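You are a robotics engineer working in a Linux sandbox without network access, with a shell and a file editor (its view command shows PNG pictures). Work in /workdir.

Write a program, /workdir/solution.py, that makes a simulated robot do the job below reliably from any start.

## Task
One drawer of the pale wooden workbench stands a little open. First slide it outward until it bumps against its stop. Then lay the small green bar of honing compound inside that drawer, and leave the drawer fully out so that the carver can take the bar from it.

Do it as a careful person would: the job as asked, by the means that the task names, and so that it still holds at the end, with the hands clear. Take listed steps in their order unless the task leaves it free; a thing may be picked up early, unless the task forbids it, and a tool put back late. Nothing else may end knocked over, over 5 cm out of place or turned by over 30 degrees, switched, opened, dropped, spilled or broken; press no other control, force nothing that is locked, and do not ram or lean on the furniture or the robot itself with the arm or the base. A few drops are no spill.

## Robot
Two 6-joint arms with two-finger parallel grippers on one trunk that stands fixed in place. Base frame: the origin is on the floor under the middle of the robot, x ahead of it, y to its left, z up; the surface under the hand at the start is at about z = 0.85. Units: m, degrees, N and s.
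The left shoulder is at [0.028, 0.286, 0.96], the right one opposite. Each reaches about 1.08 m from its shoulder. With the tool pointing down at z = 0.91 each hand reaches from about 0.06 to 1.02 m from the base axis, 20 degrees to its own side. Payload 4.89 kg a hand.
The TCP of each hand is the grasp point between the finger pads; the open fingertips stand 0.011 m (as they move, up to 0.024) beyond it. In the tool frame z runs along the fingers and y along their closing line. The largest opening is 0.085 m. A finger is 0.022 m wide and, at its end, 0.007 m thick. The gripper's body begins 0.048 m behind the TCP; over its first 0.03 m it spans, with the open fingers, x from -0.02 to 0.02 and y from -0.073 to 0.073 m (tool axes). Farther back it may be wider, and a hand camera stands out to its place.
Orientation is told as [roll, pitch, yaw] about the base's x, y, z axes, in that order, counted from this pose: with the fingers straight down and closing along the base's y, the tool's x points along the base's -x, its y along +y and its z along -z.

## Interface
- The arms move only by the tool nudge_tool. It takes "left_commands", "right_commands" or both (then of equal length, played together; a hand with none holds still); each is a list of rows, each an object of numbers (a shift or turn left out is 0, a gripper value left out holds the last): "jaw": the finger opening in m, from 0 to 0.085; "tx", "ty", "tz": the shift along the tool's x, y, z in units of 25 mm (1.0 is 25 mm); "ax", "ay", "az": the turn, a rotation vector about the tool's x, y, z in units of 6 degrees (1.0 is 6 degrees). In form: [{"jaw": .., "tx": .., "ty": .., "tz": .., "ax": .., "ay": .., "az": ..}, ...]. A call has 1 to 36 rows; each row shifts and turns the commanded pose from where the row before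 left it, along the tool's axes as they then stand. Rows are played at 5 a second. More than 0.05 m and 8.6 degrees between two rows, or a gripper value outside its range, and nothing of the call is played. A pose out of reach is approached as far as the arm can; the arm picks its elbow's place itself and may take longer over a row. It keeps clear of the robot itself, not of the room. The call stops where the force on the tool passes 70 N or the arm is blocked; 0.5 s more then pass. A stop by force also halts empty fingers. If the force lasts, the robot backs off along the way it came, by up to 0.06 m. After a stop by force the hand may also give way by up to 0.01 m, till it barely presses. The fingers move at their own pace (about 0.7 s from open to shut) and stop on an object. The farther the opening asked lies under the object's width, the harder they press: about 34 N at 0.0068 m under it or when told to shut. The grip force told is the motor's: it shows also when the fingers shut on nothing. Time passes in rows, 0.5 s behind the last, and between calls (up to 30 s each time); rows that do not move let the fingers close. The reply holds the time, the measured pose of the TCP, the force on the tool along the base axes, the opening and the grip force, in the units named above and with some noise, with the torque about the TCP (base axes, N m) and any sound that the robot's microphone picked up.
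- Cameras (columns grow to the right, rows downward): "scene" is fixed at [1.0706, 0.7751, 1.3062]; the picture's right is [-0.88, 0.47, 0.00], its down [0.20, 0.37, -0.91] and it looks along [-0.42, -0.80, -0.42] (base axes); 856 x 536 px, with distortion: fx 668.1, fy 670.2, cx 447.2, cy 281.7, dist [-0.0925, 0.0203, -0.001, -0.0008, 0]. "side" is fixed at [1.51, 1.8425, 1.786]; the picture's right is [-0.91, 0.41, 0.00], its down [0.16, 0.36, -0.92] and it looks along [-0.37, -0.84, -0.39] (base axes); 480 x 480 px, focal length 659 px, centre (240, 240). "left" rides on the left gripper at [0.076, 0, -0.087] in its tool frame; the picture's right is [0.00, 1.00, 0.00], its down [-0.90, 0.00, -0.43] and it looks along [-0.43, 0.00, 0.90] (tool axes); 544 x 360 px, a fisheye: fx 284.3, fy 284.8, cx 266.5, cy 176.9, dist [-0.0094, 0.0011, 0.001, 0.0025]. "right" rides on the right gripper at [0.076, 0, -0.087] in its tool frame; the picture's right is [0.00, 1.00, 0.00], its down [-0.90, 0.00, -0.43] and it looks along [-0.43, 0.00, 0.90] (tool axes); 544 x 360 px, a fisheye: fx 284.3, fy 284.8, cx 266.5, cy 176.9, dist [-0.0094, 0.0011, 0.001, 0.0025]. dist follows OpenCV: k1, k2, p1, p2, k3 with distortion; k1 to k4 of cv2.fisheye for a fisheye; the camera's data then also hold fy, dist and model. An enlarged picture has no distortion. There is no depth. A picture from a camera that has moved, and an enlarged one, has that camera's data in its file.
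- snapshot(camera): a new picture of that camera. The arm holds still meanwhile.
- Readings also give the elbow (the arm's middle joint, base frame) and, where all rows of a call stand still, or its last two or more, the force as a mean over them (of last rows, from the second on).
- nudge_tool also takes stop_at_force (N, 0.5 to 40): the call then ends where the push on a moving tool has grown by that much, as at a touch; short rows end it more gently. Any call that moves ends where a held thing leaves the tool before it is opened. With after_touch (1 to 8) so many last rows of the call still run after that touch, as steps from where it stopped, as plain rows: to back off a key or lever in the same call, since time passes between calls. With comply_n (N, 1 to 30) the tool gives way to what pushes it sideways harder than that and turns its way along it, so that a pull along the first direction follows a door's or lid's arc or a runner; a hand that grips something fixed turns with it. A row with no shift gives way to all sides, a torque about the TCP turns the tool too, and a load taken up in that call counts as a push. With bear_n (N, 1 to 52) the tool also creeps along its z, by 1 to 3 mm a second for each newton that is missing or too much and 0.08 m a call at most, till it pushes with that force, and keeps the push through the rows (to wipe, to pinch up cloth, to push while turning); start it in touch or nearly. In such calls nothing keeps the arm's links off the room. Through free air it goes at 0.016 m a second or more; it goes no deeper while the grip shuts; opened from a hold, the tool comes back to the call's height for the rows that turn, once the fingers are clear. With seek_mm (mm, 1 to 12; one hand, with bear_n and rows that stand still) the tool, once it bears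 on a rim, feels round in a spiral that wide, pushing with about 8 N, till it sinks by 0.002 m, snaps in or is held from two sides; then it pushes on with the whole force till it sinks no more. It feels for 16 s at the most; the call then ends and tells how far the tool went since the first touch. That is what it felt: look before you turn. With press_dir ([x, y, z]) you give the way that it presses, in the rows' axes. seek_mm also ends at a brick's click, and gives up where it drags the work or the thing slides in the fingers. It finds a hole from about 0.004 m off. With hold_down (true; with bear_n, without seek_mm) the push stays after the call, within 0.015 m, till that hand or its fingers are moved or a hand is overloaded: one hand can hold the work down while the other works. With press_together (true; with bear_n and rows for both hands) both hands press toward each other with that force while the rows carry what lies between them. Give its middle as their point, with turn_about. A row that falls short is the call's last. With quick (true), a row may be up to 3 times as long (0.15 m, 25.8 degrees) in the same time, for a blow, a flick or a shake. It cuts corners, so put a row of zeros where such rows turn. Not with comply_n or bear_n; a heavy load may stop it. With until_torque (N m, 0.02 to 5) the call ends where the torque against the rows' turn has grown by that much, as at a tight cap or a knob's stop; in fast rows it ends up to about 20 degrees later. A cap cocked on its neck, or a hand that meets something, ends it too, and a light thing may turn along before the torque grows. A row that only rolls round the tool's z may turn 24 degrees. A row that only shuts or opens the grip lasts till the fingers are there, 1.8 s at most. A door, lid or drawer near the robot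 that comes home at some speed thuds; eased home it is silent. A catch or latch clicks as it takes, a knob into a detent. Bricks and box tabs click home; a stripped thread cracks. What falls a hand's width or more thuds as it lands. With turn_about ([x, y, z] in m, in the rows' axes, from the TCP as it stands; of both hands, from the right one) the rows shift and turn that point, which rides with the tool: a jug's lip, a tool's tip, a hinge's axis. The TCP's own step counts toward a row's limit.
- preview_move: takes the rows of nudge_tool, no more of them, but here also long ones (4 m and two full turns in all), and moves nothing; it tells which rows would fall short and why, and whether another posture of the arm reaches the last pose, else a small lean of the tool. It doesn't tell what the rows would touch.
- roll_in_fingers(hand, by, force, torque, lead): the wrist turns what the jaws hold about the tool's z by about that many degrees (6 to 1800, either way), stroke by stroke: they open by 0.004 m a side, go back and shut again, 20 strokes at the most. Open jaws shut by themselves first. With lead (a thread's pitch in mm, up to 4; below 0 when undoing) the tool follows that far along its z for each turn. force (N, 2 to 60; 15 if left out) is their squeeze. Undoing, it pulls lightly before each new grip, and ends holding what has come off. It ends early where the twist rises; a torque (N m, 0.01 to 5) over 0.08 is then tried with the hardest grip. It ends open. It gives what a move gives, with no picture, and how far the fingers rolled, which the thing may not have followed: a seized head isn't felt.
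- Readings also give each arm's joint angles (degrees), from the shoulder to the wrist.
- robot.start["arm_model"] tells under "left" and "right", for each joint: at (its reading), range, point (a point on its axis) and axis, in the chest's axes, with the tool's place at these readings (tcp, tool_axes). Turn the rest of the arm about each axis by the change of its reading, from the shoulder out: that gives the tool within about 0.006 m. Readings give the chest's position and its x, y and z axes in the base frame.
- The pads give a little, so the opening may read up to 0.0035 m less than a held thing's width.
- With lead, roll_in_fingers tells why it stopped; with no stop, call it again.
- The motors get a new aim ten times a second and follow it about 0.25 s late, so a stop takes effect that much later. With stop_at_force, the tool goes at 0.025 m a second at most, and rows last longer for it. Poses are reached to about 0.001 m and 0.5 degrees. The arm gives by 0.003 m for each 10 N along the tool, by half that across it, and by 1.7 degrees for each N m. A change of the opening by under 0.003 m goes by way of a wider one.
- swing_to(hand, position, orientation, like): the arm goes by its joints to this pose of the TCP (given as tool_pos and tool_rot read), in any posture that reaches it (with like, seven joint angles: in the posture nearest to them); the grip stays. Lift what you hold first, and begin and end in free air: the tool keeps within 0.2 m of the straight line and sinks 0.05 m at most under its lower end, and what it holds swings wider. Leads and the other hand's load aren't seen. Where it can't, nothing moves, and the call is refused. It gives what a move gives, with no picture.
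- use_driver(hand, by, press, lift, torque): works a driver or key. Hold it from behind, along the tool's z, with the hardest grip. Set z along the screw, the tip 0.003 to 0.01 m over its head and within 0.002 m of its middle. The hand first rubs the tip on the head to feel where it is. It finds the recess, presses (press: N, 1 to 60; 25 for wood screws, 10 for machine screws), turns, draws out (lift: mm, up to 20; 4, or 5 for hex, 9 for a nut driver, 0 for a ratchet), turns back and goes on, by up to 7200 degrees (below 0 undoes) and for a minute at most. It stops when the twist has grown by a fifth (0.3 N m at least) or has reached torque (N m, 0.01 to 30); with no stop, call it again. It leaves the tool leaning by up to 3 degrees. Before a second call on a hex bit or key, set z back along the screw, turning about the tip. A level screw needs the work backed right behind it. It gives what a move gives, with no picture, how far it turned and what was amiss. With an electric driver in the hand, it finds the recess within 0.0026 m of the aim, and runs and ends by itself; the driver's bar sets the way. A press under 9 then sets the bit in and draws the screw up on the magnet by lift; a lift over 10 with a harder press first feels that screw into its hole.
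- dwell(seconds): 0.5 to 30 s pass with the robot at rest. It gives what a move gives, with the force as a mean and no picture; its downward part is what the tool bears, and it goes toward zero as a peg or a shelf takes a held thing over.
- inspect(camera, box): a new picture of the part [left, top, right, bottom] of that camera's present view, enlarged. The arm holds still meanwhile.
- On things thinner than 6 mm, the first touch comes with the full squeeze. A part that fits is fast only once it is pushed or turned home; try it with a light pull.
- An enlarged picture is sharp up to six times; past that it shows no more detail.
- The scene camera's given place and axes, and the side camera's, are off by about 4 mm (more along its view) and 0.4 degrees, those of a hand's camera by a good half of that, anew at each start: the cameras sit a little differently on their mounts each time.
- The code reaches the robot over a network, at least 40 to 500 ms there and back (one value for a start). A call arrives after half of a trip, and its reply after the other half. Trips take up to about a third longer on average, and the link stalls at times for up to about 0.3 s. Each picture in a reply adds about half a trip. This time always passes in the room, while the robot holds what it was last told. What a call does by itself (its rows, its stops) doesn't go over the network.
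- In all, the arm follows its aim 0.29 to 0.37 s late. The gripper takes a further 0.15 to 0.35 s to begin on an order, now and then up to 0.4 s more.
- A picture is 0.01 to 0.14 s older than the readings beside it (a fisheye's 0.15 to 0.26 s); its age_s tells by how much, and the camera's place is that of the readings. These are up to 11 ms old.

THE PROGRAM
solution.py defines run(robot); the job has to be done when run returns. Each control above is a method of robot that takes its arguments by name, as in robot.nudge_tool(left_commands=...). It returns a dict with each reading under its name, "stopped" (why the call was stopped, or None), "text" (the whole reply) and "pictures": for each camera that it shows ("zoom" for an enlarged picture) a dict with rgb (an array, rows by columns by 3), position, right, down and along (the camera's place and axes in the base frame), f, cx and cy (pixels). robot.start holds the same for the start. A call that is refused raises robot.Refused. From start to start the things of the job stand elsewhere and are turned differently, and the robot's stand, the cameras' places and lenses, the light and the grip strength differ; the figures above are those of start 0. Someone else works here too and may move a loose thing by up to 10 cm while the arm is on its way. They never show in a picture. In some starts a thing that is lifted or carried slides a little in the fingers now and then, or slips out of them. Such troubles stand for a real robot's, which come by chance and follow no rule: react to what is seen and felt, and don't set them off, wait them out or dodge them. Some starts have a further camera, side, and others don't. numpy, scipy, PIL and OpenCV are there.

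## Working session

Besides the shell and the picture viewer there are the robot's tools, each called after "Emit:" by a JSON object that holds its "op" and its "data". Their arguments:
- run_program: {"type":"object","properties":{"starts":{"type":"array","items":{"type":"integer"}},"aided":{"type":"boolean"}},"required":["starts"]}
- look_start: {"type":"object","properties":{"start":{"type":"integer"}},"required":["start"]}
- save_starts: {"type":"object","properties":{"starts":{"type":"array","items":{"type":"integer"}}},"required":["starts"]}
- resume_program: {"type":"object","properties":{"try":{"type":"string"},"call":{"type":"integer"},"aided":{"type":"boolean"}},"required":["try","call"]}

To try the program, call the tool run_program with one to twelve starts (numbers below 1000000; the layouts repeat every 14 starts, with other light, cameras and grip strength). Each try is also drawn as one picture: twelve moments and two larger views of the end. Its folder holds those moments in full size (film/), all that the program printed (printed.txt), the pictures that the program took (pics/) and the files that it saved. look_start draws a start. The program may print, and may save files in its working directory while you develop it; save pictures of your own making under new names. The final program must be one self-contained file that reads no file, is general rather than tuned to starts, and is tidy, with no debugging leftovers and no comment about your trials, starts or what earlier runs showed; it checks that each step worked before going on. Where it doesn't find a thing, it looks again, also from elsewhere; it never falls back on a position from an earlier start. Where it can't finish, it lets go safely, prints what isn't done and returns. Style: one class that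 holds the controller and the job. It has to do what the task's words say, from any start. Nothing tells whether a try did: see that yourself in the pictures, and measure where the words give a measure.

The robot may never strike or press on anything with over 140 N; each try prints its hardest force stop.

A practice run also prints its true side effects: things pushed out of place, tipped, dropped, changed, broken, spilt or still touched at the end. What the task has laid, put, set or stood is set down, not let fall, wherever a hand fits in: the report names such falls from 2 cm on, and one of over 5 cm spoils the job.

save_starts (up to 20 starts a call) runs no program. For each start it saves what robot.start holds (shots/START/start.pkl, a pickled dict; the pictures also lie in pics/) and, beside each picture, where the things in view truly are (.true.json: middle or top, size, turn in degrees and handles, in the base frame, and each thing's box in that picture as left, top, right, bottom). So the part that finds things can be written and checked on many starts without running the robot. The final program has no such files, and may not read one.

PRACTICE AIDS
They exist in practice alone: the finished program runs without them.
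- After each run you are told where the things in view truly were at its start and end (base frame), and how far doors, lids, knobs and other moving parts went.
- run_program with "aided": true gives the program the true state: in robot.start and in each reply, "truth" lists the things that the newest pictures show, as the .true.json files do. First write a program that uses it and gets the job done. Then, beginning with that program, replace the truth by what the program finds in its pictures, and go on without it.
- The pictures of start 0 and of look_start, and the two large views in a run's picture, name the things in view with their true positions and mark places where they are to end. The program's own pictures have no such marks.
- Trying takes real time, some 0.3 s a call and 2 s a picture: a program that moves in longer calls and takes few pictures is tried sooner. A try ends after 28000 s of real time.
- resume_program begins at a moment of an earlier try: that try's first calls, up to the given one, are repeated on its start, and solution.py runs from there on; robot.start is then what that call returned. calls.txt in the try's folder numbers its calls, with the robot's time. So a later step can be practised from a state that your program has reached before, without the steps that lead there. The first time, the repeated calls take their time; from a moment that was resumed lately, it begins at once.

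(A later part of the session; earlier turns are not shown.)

View /workdir/runs/008_start17/corner.png

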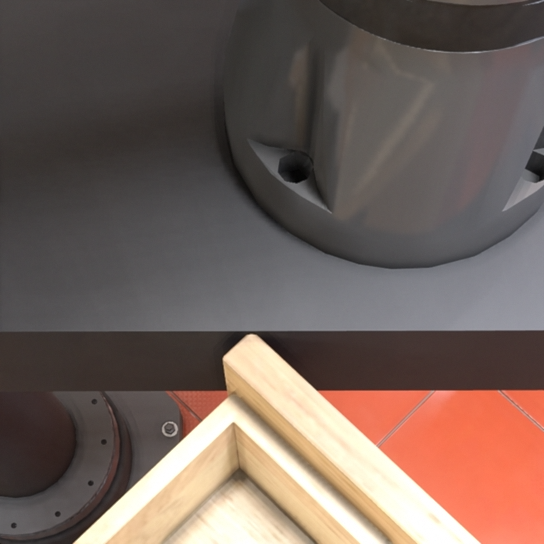

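```bash
cd /workdir; cat dev/core.py
```

```text
"""Pull the ajar workbench drawer out to its stop, then lay the honing bar in it.

A pose is [x, y, z, roll, pitch, yaw] of a TCP in the base frame (m, degrees).
Bench coordinates are (along its front edge, outward with the drawer, up).
"""
import itertools

import cv2
import numpy as np
from scipy.optimize import least_squares
from scipy.spatial.transform import Rotation

HANDS = ("left", "right")
UP = np.array([0.0, 0.0, 1.0])
FINGERS_DOWN = np.diag([-1.0, 1.0, -1.0])

# The robot.
ROW_TIME = 0.2
MAX_ROWS = 36
FULL_JAW = 0.085
CAMERA_IN_TOOL = np.array([0.076, 0.0, -0.087])
STRETCH = (0.24, 0.809)  # usable distances from the shoulder to the wrist
MAX_TWIST = 150.0  # usable turn of the last joint
HAND_BALLS = np.array([  # x, y, z, radius in the tool frame: knuckles, body, camera, plug
    [0, 0.05, -0.06, 0.024], [0, -0.05, -0.06, 0.024], [0, 0, -0.1, 0.042],
    [0, 0, -0.145, 0.045], [0, 0, -0.195, 0.05], [0, 0, -0.255, 0.06],
    [0.082, 0, -0.1, 0.02], [-0.04, 0, -0.09, 0.025]])

# Sizes of the furniture and of the bar; where they stand is found in the pictures.
BENCH_TOP = 0.85
BENCH_DEPTH = 0.61
SLAB = 0.05  # thickness of the bench top
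SHELF = ((0.05, 0.36), (0.10, 0.42), (0.16, 0.47), (0.24, 0.52))  # from the wall, over the top
BOARD = 0.018  # thickness of the drawer's front board
DRAWER_DEPTH = 0.105  # from the top of that board down to the drawer's floor
DRAWER_WALL = 0.03
CLUTTER_HEIGHT = 0.08
BAR = np.array([0.09, 0.03, 0.022])

TRAVEL_HEIGHT = BENCH_TOP + 0.15
LOOK_HEIGHT = BENCH_TOP + 0.28
STANDOFF = 0.04  # the last stretch before a grip or a set-down is made by feel


class DrawerJob:
    """The controller of both arms, and the job done with them."""

    def __init__(self, robot):
        self.robot = robot
        self.readings = robot.start
        self.arms = {hand: self.arm_sizes(hand) for hand in HANDS}
        self.axes = np.eye(3)  # the bench's axes, as rows
        self.edge = None  # outward coordinate of the bench's front edge
        self.front = None  # outward coordinate of the drawer's outer face
        self.ends = None  # along coordinates of the front board's ends
        self.rim = BENCH_TOP - SLAB  # height of the front board's top
        self.stop = None  # where the outer face stands with the drawer fully out
        self.clutter = np.zeros((0, 3))  # bench coordinates of spots that other things take up
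        self.load = None  # hand that holds the bar, and the bar's foot seen from its TCP
        self.laid = False

    # ------------------------------------------------------------------ geometry

    @staticmethod
    def frames(poses):
        """Tool axes, as columns, for one pose or an array of poses."""
        angles = np.asarray(poses, float)[..., 3:]
        return Rotation.from_euler("xyz", angles, degrees=True).as_matrix() @ FINGERS_DOWN

    @staticmethod
    def shifted(pose, shift):
        return pose + np.r_[shift, 0.0, 0.0, 0.0]

    @staticmethod
    def heading(vector):
        return np.degrees(np.arctan2(vector[1], vector[0]))

    @staticmethod
    def direction(degrees):
        angle = np.radians(degrees)
        return np.stack([np.cos(angle), np.sin(angle), 0 * angle], -1)

    @staticmethod
    def wrapped(degrees, period=360.0):
        return (degrees + period / 2) % period - period / 2

    @staticmethod
    def finger_length(jaw):
        """How far the fingertips stand beyond the TCP at this opening."""
        return 0.024 - 0.013 * np.abs(jaw / FULL_JAW) ** 2.5

    def tip_drop(self, poses, jaw):
        """How far the lowest corner of the fingers lies under the TCP."""
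        length = self.finger_length(jaw)
        rise = np.abs(self.frames(poses)[..., 2, :])
        return rise[..., 0] * 0.011 + rise[..., 1] * (jaw / 2 + 0.007) + rise[..., 2] * length

    def to_base(self, along, outward, height):
        return np.stack(np.broadcast_arrays(along, outward, height), -1) @ self.axes

    def bench_pose(self, along, outward, height, pitch):
        """A pose at these bench coordinates, with the hand's camera on the outer side."""
        return np.r_[self.to_base(along, outward, height), 0.0, pitch, self.heading(-self.axes[1])]

    @property
    def drawer_floor(self):
        return self.rim - DRAWER_DEPTH

    def over_bench(self, points, margin=0.0):
        along, outward, _ = np.moveaxis(points @ self.axes.T, -1, 0)
        return ((outward < self.edge - margin) & (outward > self.edge - BENCH_DEPTH + margin)
                & (along > self.ends[0] + margin) & (along < self.ends[1] + 0.35))

    def over_drawer(self, points, margin=0.0):
        along, outward, _ = np.moveaxis(points @ self.axes.T, -1, 0)
        inset = DRAWER_WALL + margin
        return ((outward > self.edge + margin) & (outward < self.front - inset)
                & (along > self.ends[0] + inset) & (along < self.ends[1] - inset))

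    # ------------------------------------------------------------------ arm model

    def arm_sizes(self, hand):
        model = self.robot.start["arm_model"][hand]
        point, lateral = np.array(model["point"]), np.array(model["axis"][1])

        def span(start, end):
            return np.linalg.norm(np.cross(end - start, lateral))

        return {"base": point[0] + self.robot.start["chest position"],
                "upper": span(point[1], point[3]), "fore": span(point[3], point[4]),
                "offset": (point[6] - point[0]) @ lateral,
                "wrist": abs((point[6] - point[5]) @ model["axis"][5]),
                "tool": abs((model["tcp"] - point[5]) @ model["axis"][6])}

    def posture(self, hand, poses):
        """Where the arm's links stand, elbow up, for an array of poses."""
        arm, frames = self.arms[hand], self.frames(poses)
        flange = poses[:, :3] - arm["tool"] * frames[:, :, 2]
        x, y, _ = (flange - arm["base"]).T
        swing = np.arctan2(y, x) - np.arcsin(np.clip(arm["offset"] / np.hypot(x, y), -1, 1))
        lateral = self.direction(np.degrees(swing) + 90)
        ahead = np.cross(frames[:, :, 2], lateral)
        ahead /= np.linalg.norm(ahead, axis=1, keepdims=True)
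        bend = flange - arm["wrist"] * ahead
        wrist = bend - arm["offset"] * lateral
        stretch = np.linalg.norm(wrist - arm["base"], axis=1, keepdims=True)
        line = (wrist - arm["base"]) / stretch
        foot = (arm["upper"] ** 2 - arm["fore"] ** 2 + stretch ** 2) / (2 * stretch)
        rise = np.sqrt(np.maximum(arm["upper"] ** 2 - foot ** 2, 0))
        elbow = arm["base"] + foot * line + rise * np.cross(line, lateral)
        twist = np.degrees(np.arccos(np.clip(-np.sum(ahead * frames[:, :, 0], 1), -1, 1)))
        cap = wrist - 0.025 * np.sign(arm["offset"]) * lateral
        links = [bend, (bend + flange) / 2, cap, *np.linspace(wrist, elbow, 6)]
        reached = (stretch[:, 0] > STRETCH[0]) & (stretch[:, 0] < STRETCH[1]) & (twist < MAX_TWIST)
        return {"reached": reached, "stretch": stretch[:, 0], "twist": twist,
                "links": np.stack(links, 1)}

    def reaches(self, hand, poses):
        return bool(self.posture(hand, np.atleast_2d(poses))["reached"].all())

    def balls(self, hand, poses, jaw):
        """Centres and radii of balls that cover the hand and the arm at each pose."""
        fingers = [[0, side * (jaw / 2 + out), z, radius] for side in (-1, 1)
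                   for out, z, radius in ((0.002, -0.008, 0.011), (0.01, -0.035, 0.016))]
        parts = np.vstack([HAND_BALLS, fingers])
        centres = poses[:, None, :3] + parts[:, :3] @ self.frames(poses).transpose(0, 2, 1)
        links = self.posture(hand, poses)["links"]
        return np.hstack([centres, links]), np.r_[parts[:, 3], np.full(links.shape[1], 0.055)]

    def obstacles(self, margin):
        """Lower and upper corners of boxes in bench coordinates, widened by a margin."""
        (near, far), wall, big = self.ends, self.edge - BENCH_DEPTH, 5.0
        low = self.drawer_floor - 0.03
        boxes = [[near - 0.12, wall, 0, big, self.edge, BENCH_TOP],
                 [-big, -big, 0, big, wall, big],
                 [near, wall, low, far, self.front, self.drawer_floor],
                 [near, self.front - DRAWER_WALL, low, far, self.front, self.rim],
                 [near, wall, low, near + DRAWER_WALL, self.front, self.rim],
                 [far - DRAWER_WALL, wall, low, far, self.front, self.rim]]
        boxes += [[near + 0.1, wall, BENCH_TOP + height, big, wall + depth, big]
                  for depth, height in SHELF]
        boxes = np.vstack([boxes, np.hstack([self.clutter, self.clutter + CLUTTER_HEIGHT * UP])])
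        grow = np.array([margin, margin, 0.0])
        return boxes[:, :3] - grow, boxes[:, 3:] + grow

    def is_free(self, hand, waypoints, jaw, margin):
        """Whether the arm reaches all along this path and stays off the room."""
        poses = np.vstack([np.linspace(a, b, 2 + int(np.linalg.norm((b - a)[:3]) / 0.03))
                           for a, b in zip(waypoints, waypoints[1:])])
        if not self.reaches(hand, poses):
            return False
        centres, radii = self.balls(hand, poses, jaw)
        centres = (centres @ self.axes.T)[:, :, None]
        low, high = self.obstacles(margin)
        gaps = np.linalg.norm(centres - np.clip(centres, low, high), axis=-1)
        return bool((gaps > radii[:, None] + 0.002).all())

    def drawn_in(self, hand, pose):
        """The pose, moved level toward the arm's shoulder as far as the reach asks."""
        inward = self.direction(self.heading(self.arms[hand]["base"] - pose[:3]))
        for _ in range(60):
            if self.posture(hand, pose[None])["stretch"][0] < STRETCH[1] - 0.004:
                break
            pose = self.shifted(pose, 0.005 * inward)
        return pose

    def nearer_hand(self, point):
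        return min(HANDS, key=lambda hand: np.linalg.norm((self.arms[hand]["base"] - point)[:2]))

    # ------------------------------------------------------------------ motion

    def pose(self, hand):
        return np.r_[self.readings[hand + "_tool_pos"], self.readings[hand + "_tool_rot"]]

    def width(self, hand):
        return self.readings[hand + "_grip_width"]

    def play(self, hand, rows, **options):
        """Play the rows; return why they were stopped, or None."""
        for first in range(0, len(rows), MAX_ROWS):
            commands = {hand + "_commands": rows[first:first + MAX_ROWS]}
            self.readings = self.robot.nudge_tool(**commands, **options)
            if self.readings["stopped"]:
                return self.readings["stopped"]
        return None

    def rows_to(self, hand, target, speed, eased):
        start = self.pose(hand)
        change = target - start
        steps = max(np.linalg.norm(change[:3]) / (speed * ROW_TIME), np.abs(change[3:]).sum() / 8)
        share = np.linspace(0, 1, int(1.5 * steps) + 3 if eased else int(steps) + 2)
        if eased:
            share = share * share * (3 - 2 * share)
        poses = start + share[:, None] * change
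        frames = self.frames(poses)
        rows = []
        for i, frame in enumerate(frames[:-1]):
            shift = (poses[i + 1] - poses[i])[:3] @ frame / 0.025
            turn = Rotation.from_matrix(frame.T @ frames[i + 1]).as_rotvec(degrees=True) / 6
            rows.append(dict(zip(("tx", "ty", "tz", "ax", "ay", "az"), map(float, [*shift, *turn]))))
        return rows

    def move(self, hand, target, speed=0.2):
        """Go straight through free air; fail if the hand doesn't get there."""
        for _ in range(2):
            stopped = self.play(hand, self.rows_to(hand, target, speed, eased=True))
            if stopped:
                raise RuntimeError(stopped)
            miss = np.abs(self.pose(hand) - target)
            if miss[:3].max() < 0.004 and miss[3:].max() < 2:
                return
        raise RuntimeError(f"the {hand} hand fell short of its aim")

    def feel(self, hand, target, force, speed=0.015):
        """Go straight and slowly until the hand meets this force; tell whether it did."""
        rows = self.rows_to(hand, target, speed, eased=False)
        return self.play(hand, rows, stop_at_force=force) is not None

    def set_jaw(self, hand, jaw):
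        if abs(self.width(hand) - jaw) > 0.004:
            self.play(hand, [{"jaw": float(jaw)}, {}, {}])

    def rise(self, hand):
        """Lift the hand clear of what lies on the bench."""
        for height in (BENCH_TOP + 0.05, TRAVEL_HEIGHT):
            pose = self.pose(hand)
            if pose[2] < height - 0.025:
                self.move(hand, self.drawn_in(hand, self.shifted(pose, (height - pose[2]) * UP)))

    def rest_pose(self, hand):
        """Drawn in and under the wall shelf; swung aside if that side is away from the wall."""
        base = self.arms[hand]["base"]
        side = np.sign(base[1])
        roomy = self.edge is not None and side * self.axes[1, 1] > 0.3
        swing = 35.0 * side if roomy else 0.0
        place = (base + 0.34 * self.direction(swing)
                 + self.arms[hand]["offset"] * self.direction(swing + 90))
        return np.r_[place[:2], TRAVEL_HEIGHT, 0.0, 0.0, swing]

    def park(self, hand):
        rest = self.rest_pose(hand)
        if np.abs(self.pose(hand) - rest)[:3].max() > 0.01:
            self.rise(hand)
            self.move(hand, rest)

    def travel(self, hand, target):
        """Bring the empty hand to a pose over the work, with the other hand out of the way."""
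        self.park(HANDS[1 - HANDS.index(hand)])
        if np.linalg.norm((target - self.pose(hand))[:2]) > 0.04:
            self.rise(hand)
            if target[2] < TRAVEL_HEIGHT - 0.08:
                self.move(hand, self.drawn_in(hand, np.r_[target[:2], TRAVEL_HEIGHT, target[3:]]))
        halfway = (self.pose(hand) + target) / 2
        if not self.reaches(hand, halfway):
            self.move(hand, self.drawn_in(hand, halfway))
        self.move(hand, target)

    # ------------------------------------------------------------------ pictures

    def snapshot(self, camera):
        """A new picture; that of a hand's camera also tells the hand's pose and opening."""
        picture = self.robot.snapshot(camera=camera)["pictures"][camera]
        if camera in HANDS:
            return {**picture, "pose": self.pose(camera), "jaw": self.width(camera)}
        return picture

    def look_down(self, hand, along, outward, pitch):
        """A picture from the hand's camera, held over these bench coordinates."""
        pose = self.bench_pose(along, outward, LOOK_HEIGHT, pitch)
        self.travel(hand, self.drawn_in(hand, self.shifted(pose, -self.frames(pose) @ CAMERA_IN_TOOL)))
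        return self.snapshot(hand)

    @staticmethod
    def rays(picture, pixels):
        """Unit directions in the base frame of the rays through these pixels."""
        lens = np.array([[picture["f"], 0, picture["cx"]],
                         [0, picture.get("fy", picture["f"]), picture["cy"]], [0, 0, 1.0]])
< truncated lines 319-540 >
...      for out in np.linspace(0.0, 0.38, 9)]
                if self.reaches(hand, pull):
                    return hand, middle + aside
        raise RuntimeError("the drawer's front is out of reach")

    def hook_pose(self, along, outward, height):
        """The pose that puts the shut fingertips here, the hand leaning away from the bench."""
        pose = self.bench_pose(along, outward, height, -10.0)
        return self.shifted(pose, self.tip_drop(pose, 0.0) * UP + 0.004 * self.axes[1])

    def hook_drawer(self, hand, along):
        """Feel the top of the front board, then sink the shut fingers into the gap behind it."""
        board = self.front - BOARD / 2
        self.travel(hand, self.hook_pose(along, board, BENCH_TOP + 0.08))
        self.set_jaw(hand, 0.0)
        self.move(hand, self.hook_pose(along, board, self.rim + 0.025))
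        if not self.feel(hand, self.hook_pose(along, board, self.rim - 0.02), 3.0):
            raise RuntimeError("the drawer's front board is not where it was seen")
        self.rim = self.pose(hand)[2] - self.tip_drop(self.pose(hand), 0.0)
        gap = max((self.edge + self.front - BOARD) / 2, self.front - BOARD - 0.024)
        for outward in (gap, gap - 0.006, gap + 0.006):
            self.move(hand, self.shifted(self.pose(hand), 0.01 * UP))
            self.move(hand, self.hook_pose(along, outward, self.rim + 0.008))
            if not self.feel(hand, self.hook_pose(along, outward, self.rim - 0.02), 4.0):
                return
        raise RuntimeError("the fingers did not get behind the drawer's front board")

    def pull_drawer(self):
        """Draw the drawer out until it bears on its stop, and see that it came along."""
        hand, along = self.hook_place()
        self.hook_drawer(hand, along)
        outward = self.axes[1]
        for _ in range(8):
            before = self.pose(hand)
            met = self.feel(hand, self.drawn_in(hand, self.shifted(before, 0.17 * outward)), 16.0, 0.025)
            if met and (self.pose(hand) - before)[:3] @ outward < 0.004:
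                break
        else:
            raise RuntimeError("the drawer's stop was not felt")
        self.front = self.pose(hand)[:3] @ outward + 0.011 + BOARD
        self.move(hand, self.shifted(self.pose(hand), -0.012 * outward), 0.05)
        felt = self.front
        self.view_drawer()
        if abs(self.front - felt) > 0.012:
            raise RuntimeError("the drawer did not stay where the fingers left it")
        self.stop = self.front
        print(f"The drawer is at its stop, {self.front - self.edge:.3f} m out from the bench's edge.")

    def view_drawer(self):
        """Look down into the drawer; measure where its front stands and what lies in it."""
        hand = self.nearer_hand(self.to_base(np.mean(self.ends), self.front, 0.0))
        for aside in (0.0, -0.1, 0.1):
            picture = self.look_down(hand, np.mean(self.ends) + aside, self.front - 0.1, 6.0)
            found = self.front_in(picture, 0.4)
            if found is not None:
                self.front = found[1].mean(0) @ self.axes[1]
                self.note_clutter(picture)
                return picture
        raise RuntimeError("the drawer's front is not to be seen")

    # ------------------------------------------------------------------ the bar

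    def bar_views(self):
        """Ever new pictures in which to seek the bar, the last ones from over the furniture."""
        for camera in ("scene", *HANDS, "side"):
            if camera in self.robot.start["pictures"]:
                yield self.snapshot(camera)
        yield self.view_drawer()
        for inward, along in itertools.product((0.0, 0.18), np.linspace(*self.ends, 4)[:0:-1]):
            hand = self.nearer_hand(self.to_base(along, self.edge - inward - 0.1, 0.0))
            yield self.look_down(hand, along, self.edge - inward, -5.0)
        for hand in HANDS:
            self.park(hand)
        yield self.snapshot("scene")

    def find_bar(self):
        for picture in self.bar_views():
            bar = self.bar_in(picture)
            if bar is not None:
                return bar
        raise RuntimeError("the green bar was not found")

    def approach(self, hand, grip):
        """The poses for a last look at the bar and for the start of the felt way down to it."""
        back = -self.frames(grip)[:, 2]
        above = self.shifted(grip, STANDOFF * back)
        return self.drawn_in(hand, self.shifted(above, 0.07 * back)), above

    def plan_grip(self, bar):
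        """The hand, the pose with the open fingertips on the ground, and the opening.

        Best is an upright hand, square to the bar and at its middle. For more reach or room
        the hand leans, grips nearer to an end, or comes askew and lets the jaws turn the bar.
        """
        roll, pitch, skew, flip, shift = (values.ravel() for values in np.meshgrid(
            np.arange(-15.0, 16, 5), np.arange(-45.0, 46, 5), np.arange(-45.0, 46, 15),
            (0.0, 180.0), np.linspace(-0.024, 0.024, 5)))
        jaw = 0.064 + 0.021 * np.abs(skew) / 45
        poses = np.c_[bar["foot"] + shift[:, None] * self.direction(bar["heading"]),
                      roll, pitch, self.wrapped(bar["heading"] + skew + flip)]
        poses[:, 2] += self.tip_drop(poses, jaw)
        poses[:, :2] -= self.frames(poses)[:, :2, 2] * 0.01
        strain = np.abs(pitch) / 25 + (roll / 7) ** 2 + (skew / 18) ** 2 + np.abs(shift) / 0.018
        options = []
        for hand in HANDS:
            posture = self.posture(hand, poses)
            cost = (strain + posture["twist"] / 300 + np.abs(poses[:, 5] - self.pose(hand)[5]) / 200
                    + 2 * np.abs(posture["stretch"] - 0.55))
            options += [(cost[i], hand, i) for i in np.nonzero(posture["reached"])[0]]
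        options.sort()
        for margin, count in ((0.02, 150), (0.01, 500), (0.002, 3000)):
            for _, hand, i in options[:count]:
                if self.is_free(hand, [*self.approach(hand, poses[i]), poses[i]], jaw[i], margin):
                    return hand, poses[i], jaw[i]
        raise RuntimeError("the bar lies where no hand can grip it")

    def line_up(self):
        """Bring an open hand over the bar as its own camera sees it; return the grip and the bar."""
        bar = self.find_bar()
        hand, grip, jaw = self.plan_grip(bar)
        for _ in range(6):
            self.travel(hand, self.approach(hand, grip)[0])
            self.set_jaw(hand, FULL_JAW)
            looker, picture = hand, self.snapshot(hand)
            self.note_clutter(picture)
            seen = self.bar_in(picture)
            bar = seen or self.find_bar()
            hand, grip, jaw = self.plan_grip(bar)
            change = np.abs(self.approach(hand, grip)[0] - self.pose(hand))
            if seen and hand == looker and change[:3].max() < 0.03 and change[3:].max() < 20:
                return hand, grip, jaw, bar
        raise RuntimeError("the hand could not be lined up with the bar")

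    def pick_bar(self):
        hand, grip, jaw, bar = self.line_up()
        hover, above = self.approach(hand, grip)
        self.set_jaw(hand, jaw)
        self.move(hand, above, 0.1)
        seen = self.bar_in(self.snapshot(hand))
        if (seen is None or np.linalg.norm(seen["foot"] - bar["foot"]) > 0.01
                or abs(self.wrapped(seen["heading"] - bar["heading"], 180)) > 12):
            raise RuntimeError("the bar no longer lies under the fingers")
        down = self.frames(grip)[:, 2]
        met = self.feel(hand, self.shifted(grip, 0.012 * down), 3.0)
        ground = self.pose(hand)
        if not met or ground[2] > grip[2] + 0.009:
            self.move(hand, above, 0.1)
            raise RuntimeError("the fingers did not come down beside the bar")
        level = ground[2] - self.tip_drop(ground, jaw)
        lift = max(level + 0.004 + self.tip_drop(ground, BAR[1]) - ground[2], 0.003)
        self.move(hand, self.shifted(ground, lift * down / down[2]), 0.05)
        self.set_jaw(hand, 0.0)
        if not BAR[2] - 0.008 < self.width(hand) < BAR[1] + 0.025:
            self.set_jaw(hand, jaw)
            self.move(hand, above, 0.1)
            raise RuntimeError("the fingers did not shut on the bar")
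        pose = self.pose(hand)
        foot = np.r_[bar["foot"][:2], level] - pose[:3]
        self.load = hand, Rotation.from_euler("z", -pose[5], degrees=True).apply(foot)
        self.move(hand, self.shifted(pose, -0.025 * down), 0.05)

    def plan_carry(self, into_drawer):
        """Waypoints to a free spot in the drawer or, nearer to the arm, on the bench; or None.

        The last one has the bar on the ground. The way stays low, over the bench and the drawer.
        """
        hand, foot = self.load
        start, base = self.pose(hand), self.arms[hand]["base"]
        level, inside = (self.drawer_floor, self.over_drawer) if into_drawer else (BENCH_TOP, self.over_bench)
        along, outward = np.meshgrid(np.arange(*self.ends, 0.025),
                                     np.arange(self.edge - BENCH_DEPTH, self.front, 0.025))
        spots = self.to_base(along.ravel(), outward.ravel(), level)
        spots = spots[inside(spots, 0.085)]
        others = self.clutter[np.abs(self.clutter[:, 2] - level) < 0.02] @ self.axes
        room = np.linalg.norm(spots[:, None] - others, axis=-1).min(1, initial=0.14)
        reach = np.linalg.norm((spots - base)[:, :2], axis=1)
        keep = (room > 0.075) & (reach < (0.9 if into_drawer else 0.82))
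        cost = np.linalg.norm((spots - start[:3])[:, :2], axis=1) - 6 * room
        if into_drawer:
            cost += 3 * np.abs(spots @ self.axes[1] - (self.edge + self.front) / 2)
            cost += 2 * ~inside(spots, 0.12) + 3 * np.maximum(np.abs(reach - 0.6) - 0.18, 0)
        square = self.heading(self.axes[0])
        yaws = self.wrapped(square + np.arange(0.0, 360.0, 45.0)) if into_drawer else start[5:]
        options = sorted((cost[i] + abs(yaw - start[5]) / 600 + abs(self.wrapped(yaw - square, 180)) / 300, i, yaw)
                         for i in np.nonzero(keep)[0] for yaw in yaws)
        for height in (0.035, CLUTTER_HEIGHT + 0.03):
            carry = BENCH_TOP + height - foot[2]
            for _, i, yaw in options[:250]:
                place = spots[i] - Rotation.from_euler("z", yaw, degrees=True).apply(foot)
                down = np.r_[place, 0.0, start[4], yaw]
                over = np.r_[down[:2], carry, down[3:]]
                path = [self.drawn_in(hand, np.r_[start[:2], carry, start[3:]]), over, down]
                if into_drawer and self.over_bench(start[:3]):
                    inward = self.edge - 0.07 - over[:3] @ self.axes[1]
                    path.insert(1, self.drawn_in(hand, self.shifted(over, inward * self.axes[1])))
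                if (self.is_free(hand, path[:-1], BAR[1], 0.03)
                        and self.is_free(hand, path[-2:], 0.06, 0.025)):
                    return path
        return None

    def check_grip(self, hand):
        if self.width(hand) < BAR[2] - 0.008:
            raise RuntimeError("the bar slipped out of the fingers")

    def set_down(self, path):
        """Carry the bar along the path, lower it until it bears on the ground, and let go."""
        hand, down = self.load[0], path[-1]
        for pose in [*path[:-1], self.shifted(down, STANDOFF * UP)]:
            if np.abs(pose - self.pose(hand))[:3].max() > 0.005:
                self.move(hand, pose, 0.12)
            self.check_grip(hand)
        met = self.feel(hand, self.shifted(down, -0.02 * UP), 4.0)
        if met and self.pose(hand)[2] > down[2] + 0.004:
            self.feel(hand, self.shifted(down, -0.005 * UP), 12.0, 0.01)
        self.check_grip(hand)
        if not met or self.pose(hand)[2] > down[2] + 0.02:
            raise RuntimeError("the bar did not come down on the ground")
        self.let_go()

    def let_go(self):
        hand, self.load = self.load[0], None
        self.set_jaw(hand, 0.06)
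        self.move(hand, self.drawn_in(hand, self.shifted(self.pose(hand), 0.03 * UP)), 0.08)
        self.rise(hand)

    def stow_bar(self):
        """Lay the bar in the drawer; from a far grip, first set it down nearer and grip anew."""
        for _ in range(3):
            if self.load is None:
                self.pick_bar()
            hand = self.load[0]
            upright = abs(self.pose(hand)[4]) < 27 and self.width(hand) < BAR[1] + 0.003
            direct = self.plan_carry(into_drawer=True) if upright else None
            path = direct or self.plan_carry(into_drawer=False)
            if path is None:
                break
            self.set_down(path)
            if direct:
                self.laid = True
                return
        raise RuntimeError("no free way into the drawer was found")

    # ------------------------------------------------------------------ the job

    def check_result(self):
        """Look whether the drawer is still at its stop and the bar lies in it."""
        bar = self.bar_in(self.view_drawer()) or self.find_bar()
        self.laid = bool(self.over_drawer(bar["foot"]))
        if self.front < self.stop - 0.005:
            self.stop = None
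        if not self.laid or self.stop is None:
            raise RuntimeError("the last look shows the job unfinished")

    def attempt(self):
        if self.edge is None:
            self.find_drawer()
        if self.stop is None:
            self.pull_drawer()
        if not self.laid:
            self.stow_bar()
        self.check_result()

    def recover(self):
        """After trouble: note a lost bar, and lift the hands off the work."""
        if self.load is not None and self.width(self.load[0]) < BAR[2] - 0.008:
            self.load = None
        for hand in HANDS:
            self.rise(hand)

    def withdraw(self):
        """Put down what is still held, and take both hands clear."""
        if self.load is not None:
            path = self.plan_carry(into_drawer=False)
            if path is not None:
                self.set_down(path)
        for hand in HANDS:
            self.park(hand)

    def succeeds(self, step):
        try:
            step()
        except (RuntimeError, self.robot.Refused) as trouble:
            print(f"Trouble: {trouble}.")
            return False
        return True

    def run(self):
        done = False
        for _ in range(10):
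            done = self.succeeds(self.attempt)
            if done:
                break
            self.succeeds(self.recover)
        self.succeeds(self.withdraw)
        if done:
            print("Done: the drawer is fully out and the bar lies in it.")
        elif self.stop is None:
            print("Not done: the drawer is not at its stop" + ("." if self.laid else ", and the bar is not in it."))
        else:
            print("Not done: the bar was not seen lying in the drawer.")


def run(robot):
    DrawerJob(robot).run()
```

```bash
cd /workdir; cat dev/dbg.py dev/ed.py dev/ev.py dev/t1.py; ls runs; ls dev
```

```text
import pickle as _pk, time as _time
_log=open('log.txt','w')
def _w(*a): print(*a,file=_log,flush=True)
def _fmt(v):
    if isinstance(v,np.ndarray): return str(np.round(v,4).tolist())
    if isinstance(v,dict): return 'pic' if 'rgb' in v else '{'+', '.join(f'{k}:{_fmt(x)}' for k,x in v.items())+'}'
    if isinstance(v,(list,tuple)): return '('+', '.join(map(_fmt,v))+')'
    if isinstance(v,float): return f'{v:.4f}'
    return str(v)
def _wrap(name):
    f=getattr(DrawerJob,name)
    def g(self,*a,**k):
        t=_time.process_time(); r=f(self,*a,**k); _w(name,_fmt(a),'->',_fmt(r),'cpu %.1f'%(_time.process_time()-t)); return r
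    setattr(DrawerJob,name,g)
for _n in ['front_in','gap_edge','bar_in','plan_grip','plan_carry','hook_place','examine_edge']: _wrap(_n)
_play=DrawerJob.play
def _p(self,hand,rows,**k):
    r=_play(self,hand,rows,**k); R=self.readings
    extra=[s for s in R['text'].split('\n') if not s.startswith(('left_','right_','chest','t:','stops so')) and 'joints allow' not in s and 'as much as was asked' not in s]
    _w('  t',R['t'],hand,len(rows),k or '',_fmt(self.pose(hand)),'w',self.width(hand),'F',R[hand+'_wrist_force'],'TOUCH' if r and 'as much as' in r else '',extra or '')
    return r
DrawerJob.play=_p
_snap=DrawerJob.snapshot; _n=[0]
def _s(self,c):
    p=_snap(self,c); _n[0]+=1
    _pk.dump((p,{k:getattr(self,k) for k in('axes','edge','front','ends','rim','clutter')}),open(f's{_n[0]:02d}_{c}.pkl','wb')); _w('snap',_n[0],c); return p
DrawerJob.snapshot=_s
_note=DrawerJob.note_clutter
def _nc(self,p):
    _note(self,p); c=self.clutter
    for lev in (True,False):
        k=c[(c[:,2]>0.8)==lev]
        if len(k): _w('clutter',len(k),_fmt(k.min(0)-[np.mean(self.ends),self.edge,0]),_fmt(k.max(0)-[np.mean(self.ends),self.edge,0]))
DrawerJob.note_clutter=_nc
_suc=DrawerJob.succeeds
def _su(self,step):
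    r=_suc(self,step); _w('STEP',step.__name__,r); return r
DrawerJob.succeeds=_su
class Ed:
    def __init__(s,f='/workdir/dev/core.py'): s.f=f; s.s=open(f).read()
    def rep(s,a,b):
        assert s.s.count(a)==1,(s.s.count(a),a); s.s=s.s.replace(a,b)
    def between(s,a,b,new):
        i=s.s.index(a); j=s.s.index(b,i); s.s=s.s[:i]+new+s.s[j:]
    def save(s): open(s.f,'w').write(s.s)
import sys,glob,re
for d in sorted(glob.glob(f'/workdir/runs/{sys.argv[1]}_*'),key=lambda x:int(x.split('start')[-1])):
    L=open(d+'/log.txt').read().split('\n'); print('==',d.split('/')[-1])
    seen=set()
    for l in L:
        m=re.search(r"\[['\"].*",l)
        if m:
            k=m.group(0)
            if k not in seen: print('    ',l[:22],k[:260]); seen.add(k)
        if l.startswith('plan_grip'): print('    grip',re.sub(r'(\.\d\d\d)\d',r'\1',l[16:])[:150])
        if l.startswith('STEP') and 'False' in l: print('    ',l)
import sys,time; sys.path.insert(0,'.')
from core import *
from col import S,frame,load,truth
class Fake:
    Refused=ValueError
    def __init__(s,d): s.start=d
def job(s,known=True,out=0.265):
    j=DrawerJob(Fake(load(s)))
    if known:
        h,u,n=frame(s); j.axes=np.array([u,n,UP]); j.edge=h@n-0.086; j.front=h@n-0.022+out; j.ends=np.array([h@u-0.36,h@u+0.36]); j.rim=0.796
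    return j
if __name__=='__main__':
  for s in S:
    j=job(s,False); h,u,n=frame(s); P=j.robot.start['pictures']; t=time.time()
    E=[(c,o,e) for c in HANDS for o,e in j.wood_edges(P[c])]; E.sort(key=lambda x:-np.linalg.norm(x[2][1]-x[2][0]))
    txt=' | '.join('%s %.1f n%.3f u%.2f..%.2f'%(c[0],j.wrapped(j.heading(o)-j.heading(n)),(e.mean(0)-h)@n+0.022,*((e-h)@u)) for c,o,e in E[:2])
    j=job(s); b=truth(s)['honing compound bar']; r=''
    for c in ('scene','side'):
        f=j.bar_in(P[c]) if c in P else None
        r+=' %s:'%c+('None' if f is None else '%.0fmm %.0fd m%.1f'%(1e3*np.linalg.norm(f['foot'][:2]-b['centre'][:2]),j.wrapped(f['heading']-b['yaw'],180),1e3*f['misfit']))
    pp=j.posture('right',j.pose('right')[None]); el=np.linalg.norm(pp['links'][0,-1]-j.readings['right_elbow'])
    print(s,txt,r)
  print(time.time()-t,el)
002_start0
003_start0
005_start0
006_start1
006_start11
006_start12
006_start13
006_start2
006_start3
006_start7
007_start10
007_start17
007_start4
007_start5
007_start6
007_start8
007_start9
008_start17
a.png
b.png
base.py
col.py
core.py
dbg.py
ed.py
ev.py
g1.py
g2.py
grip.png
hand.png
mont.py
scene0.png
scene1.png
scene2.png
t1.py
t2.py
tr.py
x1.py
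x2.py
x3.py
```

```bash
cd /workdir; sed -n 312,545p dev/core.py
```

```text
    @staticmethod
    def rays(picture, pixels):
        """Unit directions in the base frame of the rays through these pixels."""
        lens = np.array([[picture["f"], 0, picture["cx"]],
                         [0, picture.get("fy", picture["f"]), picture["cy"]], [0, 0, 1.0]])
        undistort = (cv2.fisheye if picture.get("model") == "fisheye" else cv2).undistortPoints
        flat = undistort(np.asarray(pixels, float).reshape(-1, 1, 2), lens,
                         np.asarray(picture.get("dist", np.zeros(5)), float))[:, 0]
        rays = flat[:, :1] * picture["right"] + flat[:, 1:] * picture["down"] + picture["along"]
        return rays / np.linalg.norm(rays, axis=1, keepdims=True)

    @staticmethod
    def colours_at(picture, points):
        """What a hand's picture shows at a grid of points: RGB from 0 to 1, black if out of view."""
        view = np.array([picture["right"], picture["down"], picture["along"]])
        x, y, z = np.moveaxis((points - picture["position"]) @ view.T, -1, 0)
        radius = np.hypot(x, y) + 1e-9
        angle = np.arctan2(radius, z)
        scale = angle * np.polyval([*picture["dist"][::-1], 1.0], angle ** 2) / radius
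        columns = np.where(angle < 1.2, picture["cx"] + picture["f"] * scale * x, -9.0)
        rows = picture["cy"] + picture["fy"] * scale * y
        rgb = cv2.GaussianBlur(picture["rgb"].astype(np.float32) / 255, (0, 0), 0.7)
        return cv2.remap(rgb, columns.astype(np.float32), rows.astype(np.float32), cv2.INTER_LINEAR)

    @staticmethod
    def hsv(rgb):
        return cv2.split(cv2.cvtColor(rgb, cv2.COLOR_RGB2HSV))

    def wood_edges(self, picture):
        """Straight edges, at the height of the rim, where the wood under a hand's camera ends
        over the red floor: the outward direction and the two ends of each, longest first."""
        cell = 0.002
        offsets = np.arange(-0.6, 0.6, cell)
        centre = np.r_[picture["position"][:2], self.rim]
        grid = centre + np.stack([*np.meshgrid(offsets, offsets), np.zeros((offsets.size,) * 2)], -1)
        hue, saturation, value = self.hsv(self.colours_at(picture, grid))
        wood = (hue > 18) & (hue < 60) & (saturation > 0.08) & (value > 0.4 * np.percentile(value, 90))
        floor = ((hue <= 18) | (hue > 340)) & (saturation > 0.2)
        hidden = self.hidden_by_hand(picture, grid)
        near = np.hypot(offsets[:, None], offsets) < 0.12
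        if wood[near & ~hidden].mean() < 0.4:
            return []
        soft = cv2.GaussianBlur(wood.astype(np.float32), (0, 0), 1.5)
        row, column = np.nonzero(cv2.Canny((255 * soft).astype(np.uint8), 80, 160) * ~hidden)
        slope = -np.stack([cv2.Sobel(soft, -1, 1, 0), cv2.Sobel(soft, -1, 0, 1)], -1)[row, column]
        slope /= np.linalg.norm(slope, axis=1, keepdims=True) + 1e-9
        beyond = np.clip(np.c_[column, row] + 4 * slope, 0, offsets.size - 1).round().astype(int)
        on_floor = floor[beyond[:, 1], beyond[:, 0]]
        points = np.c_[offsets[column], offsets[row]]
        normals = self.direction(np.arange(0.0, 360.0))[:, :2]
        facing, distance = slope @ normals.T > 0.85, points @ normals.T
        unused, edges, bins = np.ones(len(points), bool), [], np.arange(0.0, 0.5, 0.006)
        for _ in range(4):
            votes = np.array([np.histogram(distance[unused & on_floor & facing[:, i], i], bins)[0]
                              for i in range(len(normals))])
            best, step = np.unravel_index(votes.argmax(), votes.shape)
            if votes.max() * cell < 0.08:
                break
            normal, offset = normals[best], bins[step] + 0.003
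            for band in (0.006, 0.004, 0.004):
                member = unused & facing[:, best] & (np.abs(points @ normal - offset) < band)
                middle = points[member].mean(0)
                fitted = np.linalg.svd(points[member] - middle, full_matrices=False)[2][1]
                normal = fitted * np.sign(fitted @ normal)
                offset = middle @ normal
            unused &= ~(facing[:, best] & (np.abs(points @ normal - offset) < 0.012))
            outward = np.r_[normal, 0.0]
            along = np.cross(outward, UP)
            spread = np.sort(points[member] @ along[:2])
            run = max(np.split(spread, np.nonzero(np.diff(spread) > 0.1)[0] + 1), key=len)
            ends = centre + offset * outward + np.outer(run[[0, -1]], along)
            edges.append((on_floor[member].sum(), outward, ends))
        return [edge[1:] for edge in sorted(edges, key=lambda edge: -edge[0])]

    def gap_edge(self, picture):
        """Outward coordinate of the bench's edge, where the darker gap behind the drawer's
        front board begins; None if there is no such gap."""
        along = np.linspace(self.ends[0] + 0.1, self.ends[1] - 0.1, 120)
        outward = np.arange(self.front - 0.14, self.front - 0.035, 0.001)
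        rgb = self.colours_at(picture, self.to_base(along[:, None], outward, BENCH_TOP))
        brightness = np.log(rgb.mean(-1) + 0.01)
        fall = np.median(brightness[:, :-6] - brightness[:, 6:], 0)
        if fall.max() < 0.15:
            return None
        first = np.argmax(fall > 0.5 * fall.max())
        return outward[3 + first + fall[first:first + 5].argmax()]

    def hidden_by_hand(self, picture, points):
        """Which points a hand's own fingers and body hide from its camera."""
        pose, half = picture["pose"], picture["jaw"] / 2
        frame = self.frames(pose)
        camera, local = (picture["position"] - pose[:3]) @ frame, (points - pose[:3]) @ frame
        hidden = np.zeros(points.shape[:-1], bool)
        for x in np.linspace(-0.02, 0.02, 9):
            share = (camera[0] - x) / np.maximum(camera[0] - local[..., 0], 1e-6)
            _, y, z = np.moveaxis(camera + share[..., None] * (local - camera), -1, 0)
            y, tip = np.abs(y), self.finger_length(2 * half) + 0.005
            finger = (abs(x) < 0.012) & (z < tip) & (y > half - 0.004) & (y < half + 0.016)
            linkage = (z < tip - 0.036) & (y > half - 0.008 + 0.6 * (z + 0.02)) & (y < 0.085)
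            hidden |= (share < 1) & (finger | linkage | ((z < -0.044) & (y < 0.085)))
        return hidden

    def note_clutter(self, picture):
        """Update the spots on the bench and in the drawer that other things take up."""
        cell = 0.005
        along, outward, height = self.axes @ picture["position"]
        offsets = np.arange(-0.4, 0.4, cell)
        for level, inside in ((BENCH_TOP, self.over_bench), (self.drawer_floor, self.over_drawer)):
            grid = self.to_base(along + offsets[:, None], outward + offsets, level)
            rgb = self.colours_at(picture, grid)
            seen = inside(grid, 0.015) & rgb.any(-1) & ~self.hidden_by_hand(picture, grid)
            seen &= np.hypot(offsets[:, None], offsets) < 1.5 * (height - level)
            if level < BENCH_TOP:
                share = (height - BENCH_TOP) / (height - level)
                seen &= outward + share * offsets > self.edge + 0.005
            seen = cv2.erode(seen.astype(np.uint8), np.ones((3, 3), np.uint8)) > 0
            if seen.sum() < 200:
                continue
            red, green, blue = np.moveaxis(np.log(rgb + 0.01), -1, 0)
            bar = cv2.dilate(self.bar_colour(rgb), np.ones((5, 5), np.uint8)) > 0
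            dark = green < np.median(green[seen]) - 1.0
            cold = red - blue < np.median((red - blue)[seen]) - 0.28
            other = (seen & ~bar & (dark | cold)).astype(np.uint8)
            other = cv2.morphologyEx(other, cv2.MORPH_OPEN, np.ones((3, 3), np.uint8)) > 0
            index = np.round((self.clutter[:, :2] - [along, outward] - offsets[0]) / cell).astype(int)
            index = np.clip(index, 0, offsets.size - 1)
            renewed = seen[index[:, 0], index[:, 1]] & (np.abs(self.clutter[:, 2] - level) < 0.02)
            found = grid[::2, ::2][other[::2, ::2]] @ self.axes.T
            self.clutter = np.vstack([self.clutter[~renewed], found])

    def bar_colour(self, rgb):
        hue, saturation, value = self.hsv(rgb)
        return ((hue > 70) & (hue < 165) & (saturation > 0.22) & (value > 0.07)).astype(np.uint8)

    def fit_bar(self, picture, rays, level):
        """Fit the bar, lying at this level, to the rays of an outline: foot, heading and misfit."""
        camera, view = picture["position"], rays.mean(0) / np.linalg.norm(rays.mean(0))
        distance = (level + BAR[2] / 2 - camera[2]) / view[2]
        guess = camera + distance * view
        across = np.linalg.svd(view[None])[2][1:]
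        sides = self.direction(np.arange(0.0, 360.0, 10.0))[:, :2] @ across
        outline = (rays @ sides.T / (rays @ view)[:, None]).max(0)
        box = np.array(list(itertools.product((-0.5, 0.5), (-0.5, 0.5), (0, 1)))) * (BAR - [0.002, 0.002, 0])

        def misfit(guess):
            corners = Rotation.from_euler("z", guess[2]).apply(box) + [*guess[:2], level] - camera
            return distance * ((corners @ sides.T / (corners @ view)[:, None]).max(0) - outline)

        fit = min((least_squares(misfit, [*guess[:2], turn], x_scale=[0.01, 0.01, 0.3], max_nfev=25)
                   for turn in np.arange(4) * np.pi / 4), key=lambda fit: fit.cost)
        return {"foot": np.r_[fit.x[:2], level], "heading": np.degrees(fit.x[2]),
                "misfit": np.sqrt(np.mean(fit.fun ** 2))}

    def bar_in(self, picture, tolerance=0.012):
        """The bar as this picture shows it, on the bench or in the drawer; None if it doesn't."""
        rgb = cv2.GaussianBlur(picture["rgb"].astype(np.float32) / 255, (0, 0), 0.8)
        mask = cv2.morphologyEx(self.bar_colour(rgb), cv2.MORPH_OPEN, np.ones((3, 3), np.uint8))
        outlines = cv2.findContours(mask, cv2.RETR_EXTERNAL, cv2.CHAIN_APPROX_NONE)[0]
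        fits = []
        for outline in sorted(outlines, key=cv2.contourArea, reverse=True)[:6]:
            rays = self.rays(picture, outline)
            view = rays.mean(0)
            if cv2.contourArea(outline) < 30 or view[2] > -0.1:
                continue
            for level, inside in ((BENCH_TOP, self.over_bench), (self.drawer_floor, self.over_drawer)):
                place = picture["position"] + view * (level + BAR[2] / 2 - picture["position"][2]) / view[2]
                if inside(place, -0.015):
                    fits.append(self.fit_bar(picture, rays, level))
        return min((fit for fit in fits if fit["misfit"] < tolerance),
                   key=lambda fit: fit["misfit"], default=None)

    # ------------------------------------------------------------------ the drawer

    def find_drawer(self):
        """Seek the drawer's front from where the hands stand, then from other places."""
        pictures = [self.snapshot(hand) for hand in HANDS]
        for hand in HANDS:
            pose = self.pose(hand)
            self.move(hand, np.r_[pose[:2], min(pose[2], TRAVEL_HEIGHT), pose[3:]])
        for picture in itertools.chain(pictures, self.views_ahead()):
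            if any(self.examine_edge(*edge) for edge in self.wood_edges(picture)[:3]):
                return
        raise RuntimeError("no drawer that stands open was found")

    def views_ahead(self):
        for (x, y), hand in itertools.product(((0.55, 0.22), (0.7, 0.1), (0.55, 0.0)), HANDS):
            side = np.sign(self.arms[hand]["base"][1])
            self.travel(hand, np.array([x, side * y, TRAVEL_HEIGHT + 0.03, 0.0, 0.0, 0.0]))
            yield self.snapshot(hand)

    def examine_edge(self, outward, ends):
        """Look down on an edge of the wood and tell whether it is the open drawer's front."""
        hand = self.nearer_hand(ends.mean(0))
        self.adopt_front(outward, ends)
        for _ in range(4):
            aim = np.array([np.mean(self.ends), self.front])
            picture = self.look_down(hand, aim[0], aim[1] - 0.1, 12.0)
            aim = self.to_base(*aim, self.rim)
            found = self.front_in(picture, 0.15)
            if found is None:
                return False
            self.adopt_front(*found)
            if np.linalg.norm(found[1].mean(0) - aim) < 0.03:
                break
        self.edge = self.gap_edge(picture) if self.ends[1] - self.ends[0] > 0.35 else None
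        return self.edge is not None

    def adopt_front(self, outward, ends):
        self.axes = np.array([np.cross(outward, UP), outward, UP])
        self.ends = np.sort(ends @ self.axes[0])
        self.front = ends.mean(0) @ outward

    def front_in(self, picture, tolerance):
        """The longest edge in the picture that lies about where the drawer's front should."""
        for outward, ends in self.wood_edges(picture):
            if outward @ self.axes[1] > 0.95 and abs(ends.mean(0) @ self.axes[1] - self.front) < tolerance:
                return outward, ends
        return None

    def hook_place(self):
        """A hand, and a place along the front board, from which the whole pull is in reach."""
        middle = np.mean(self.ends)
        first = self.nearer_hand(self.to_base(middle, self.edge + 0.2, 0.0))
        for aside in (0.0, -0.08, 0.08, -0.16, 0.16, -0.24, 0.24):
            for hand in sorted(HANDS, key=lambda hand: hand != first):
                pull = [self.bench_pose(middle + aside, self.edge + out, self.rim, -10.0)
                        for out in np.linspace(0.0, 0.38, 9)]
                if self.reaches(hand, pull):
                    return hand, middle + aside
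        raise RuntimeError("the drawer's front is out of reach")

    def hook_pose(self, along, outward, height):
        """The pose that puts the shut fingertips here, the hand leaning away from the bench."""
```

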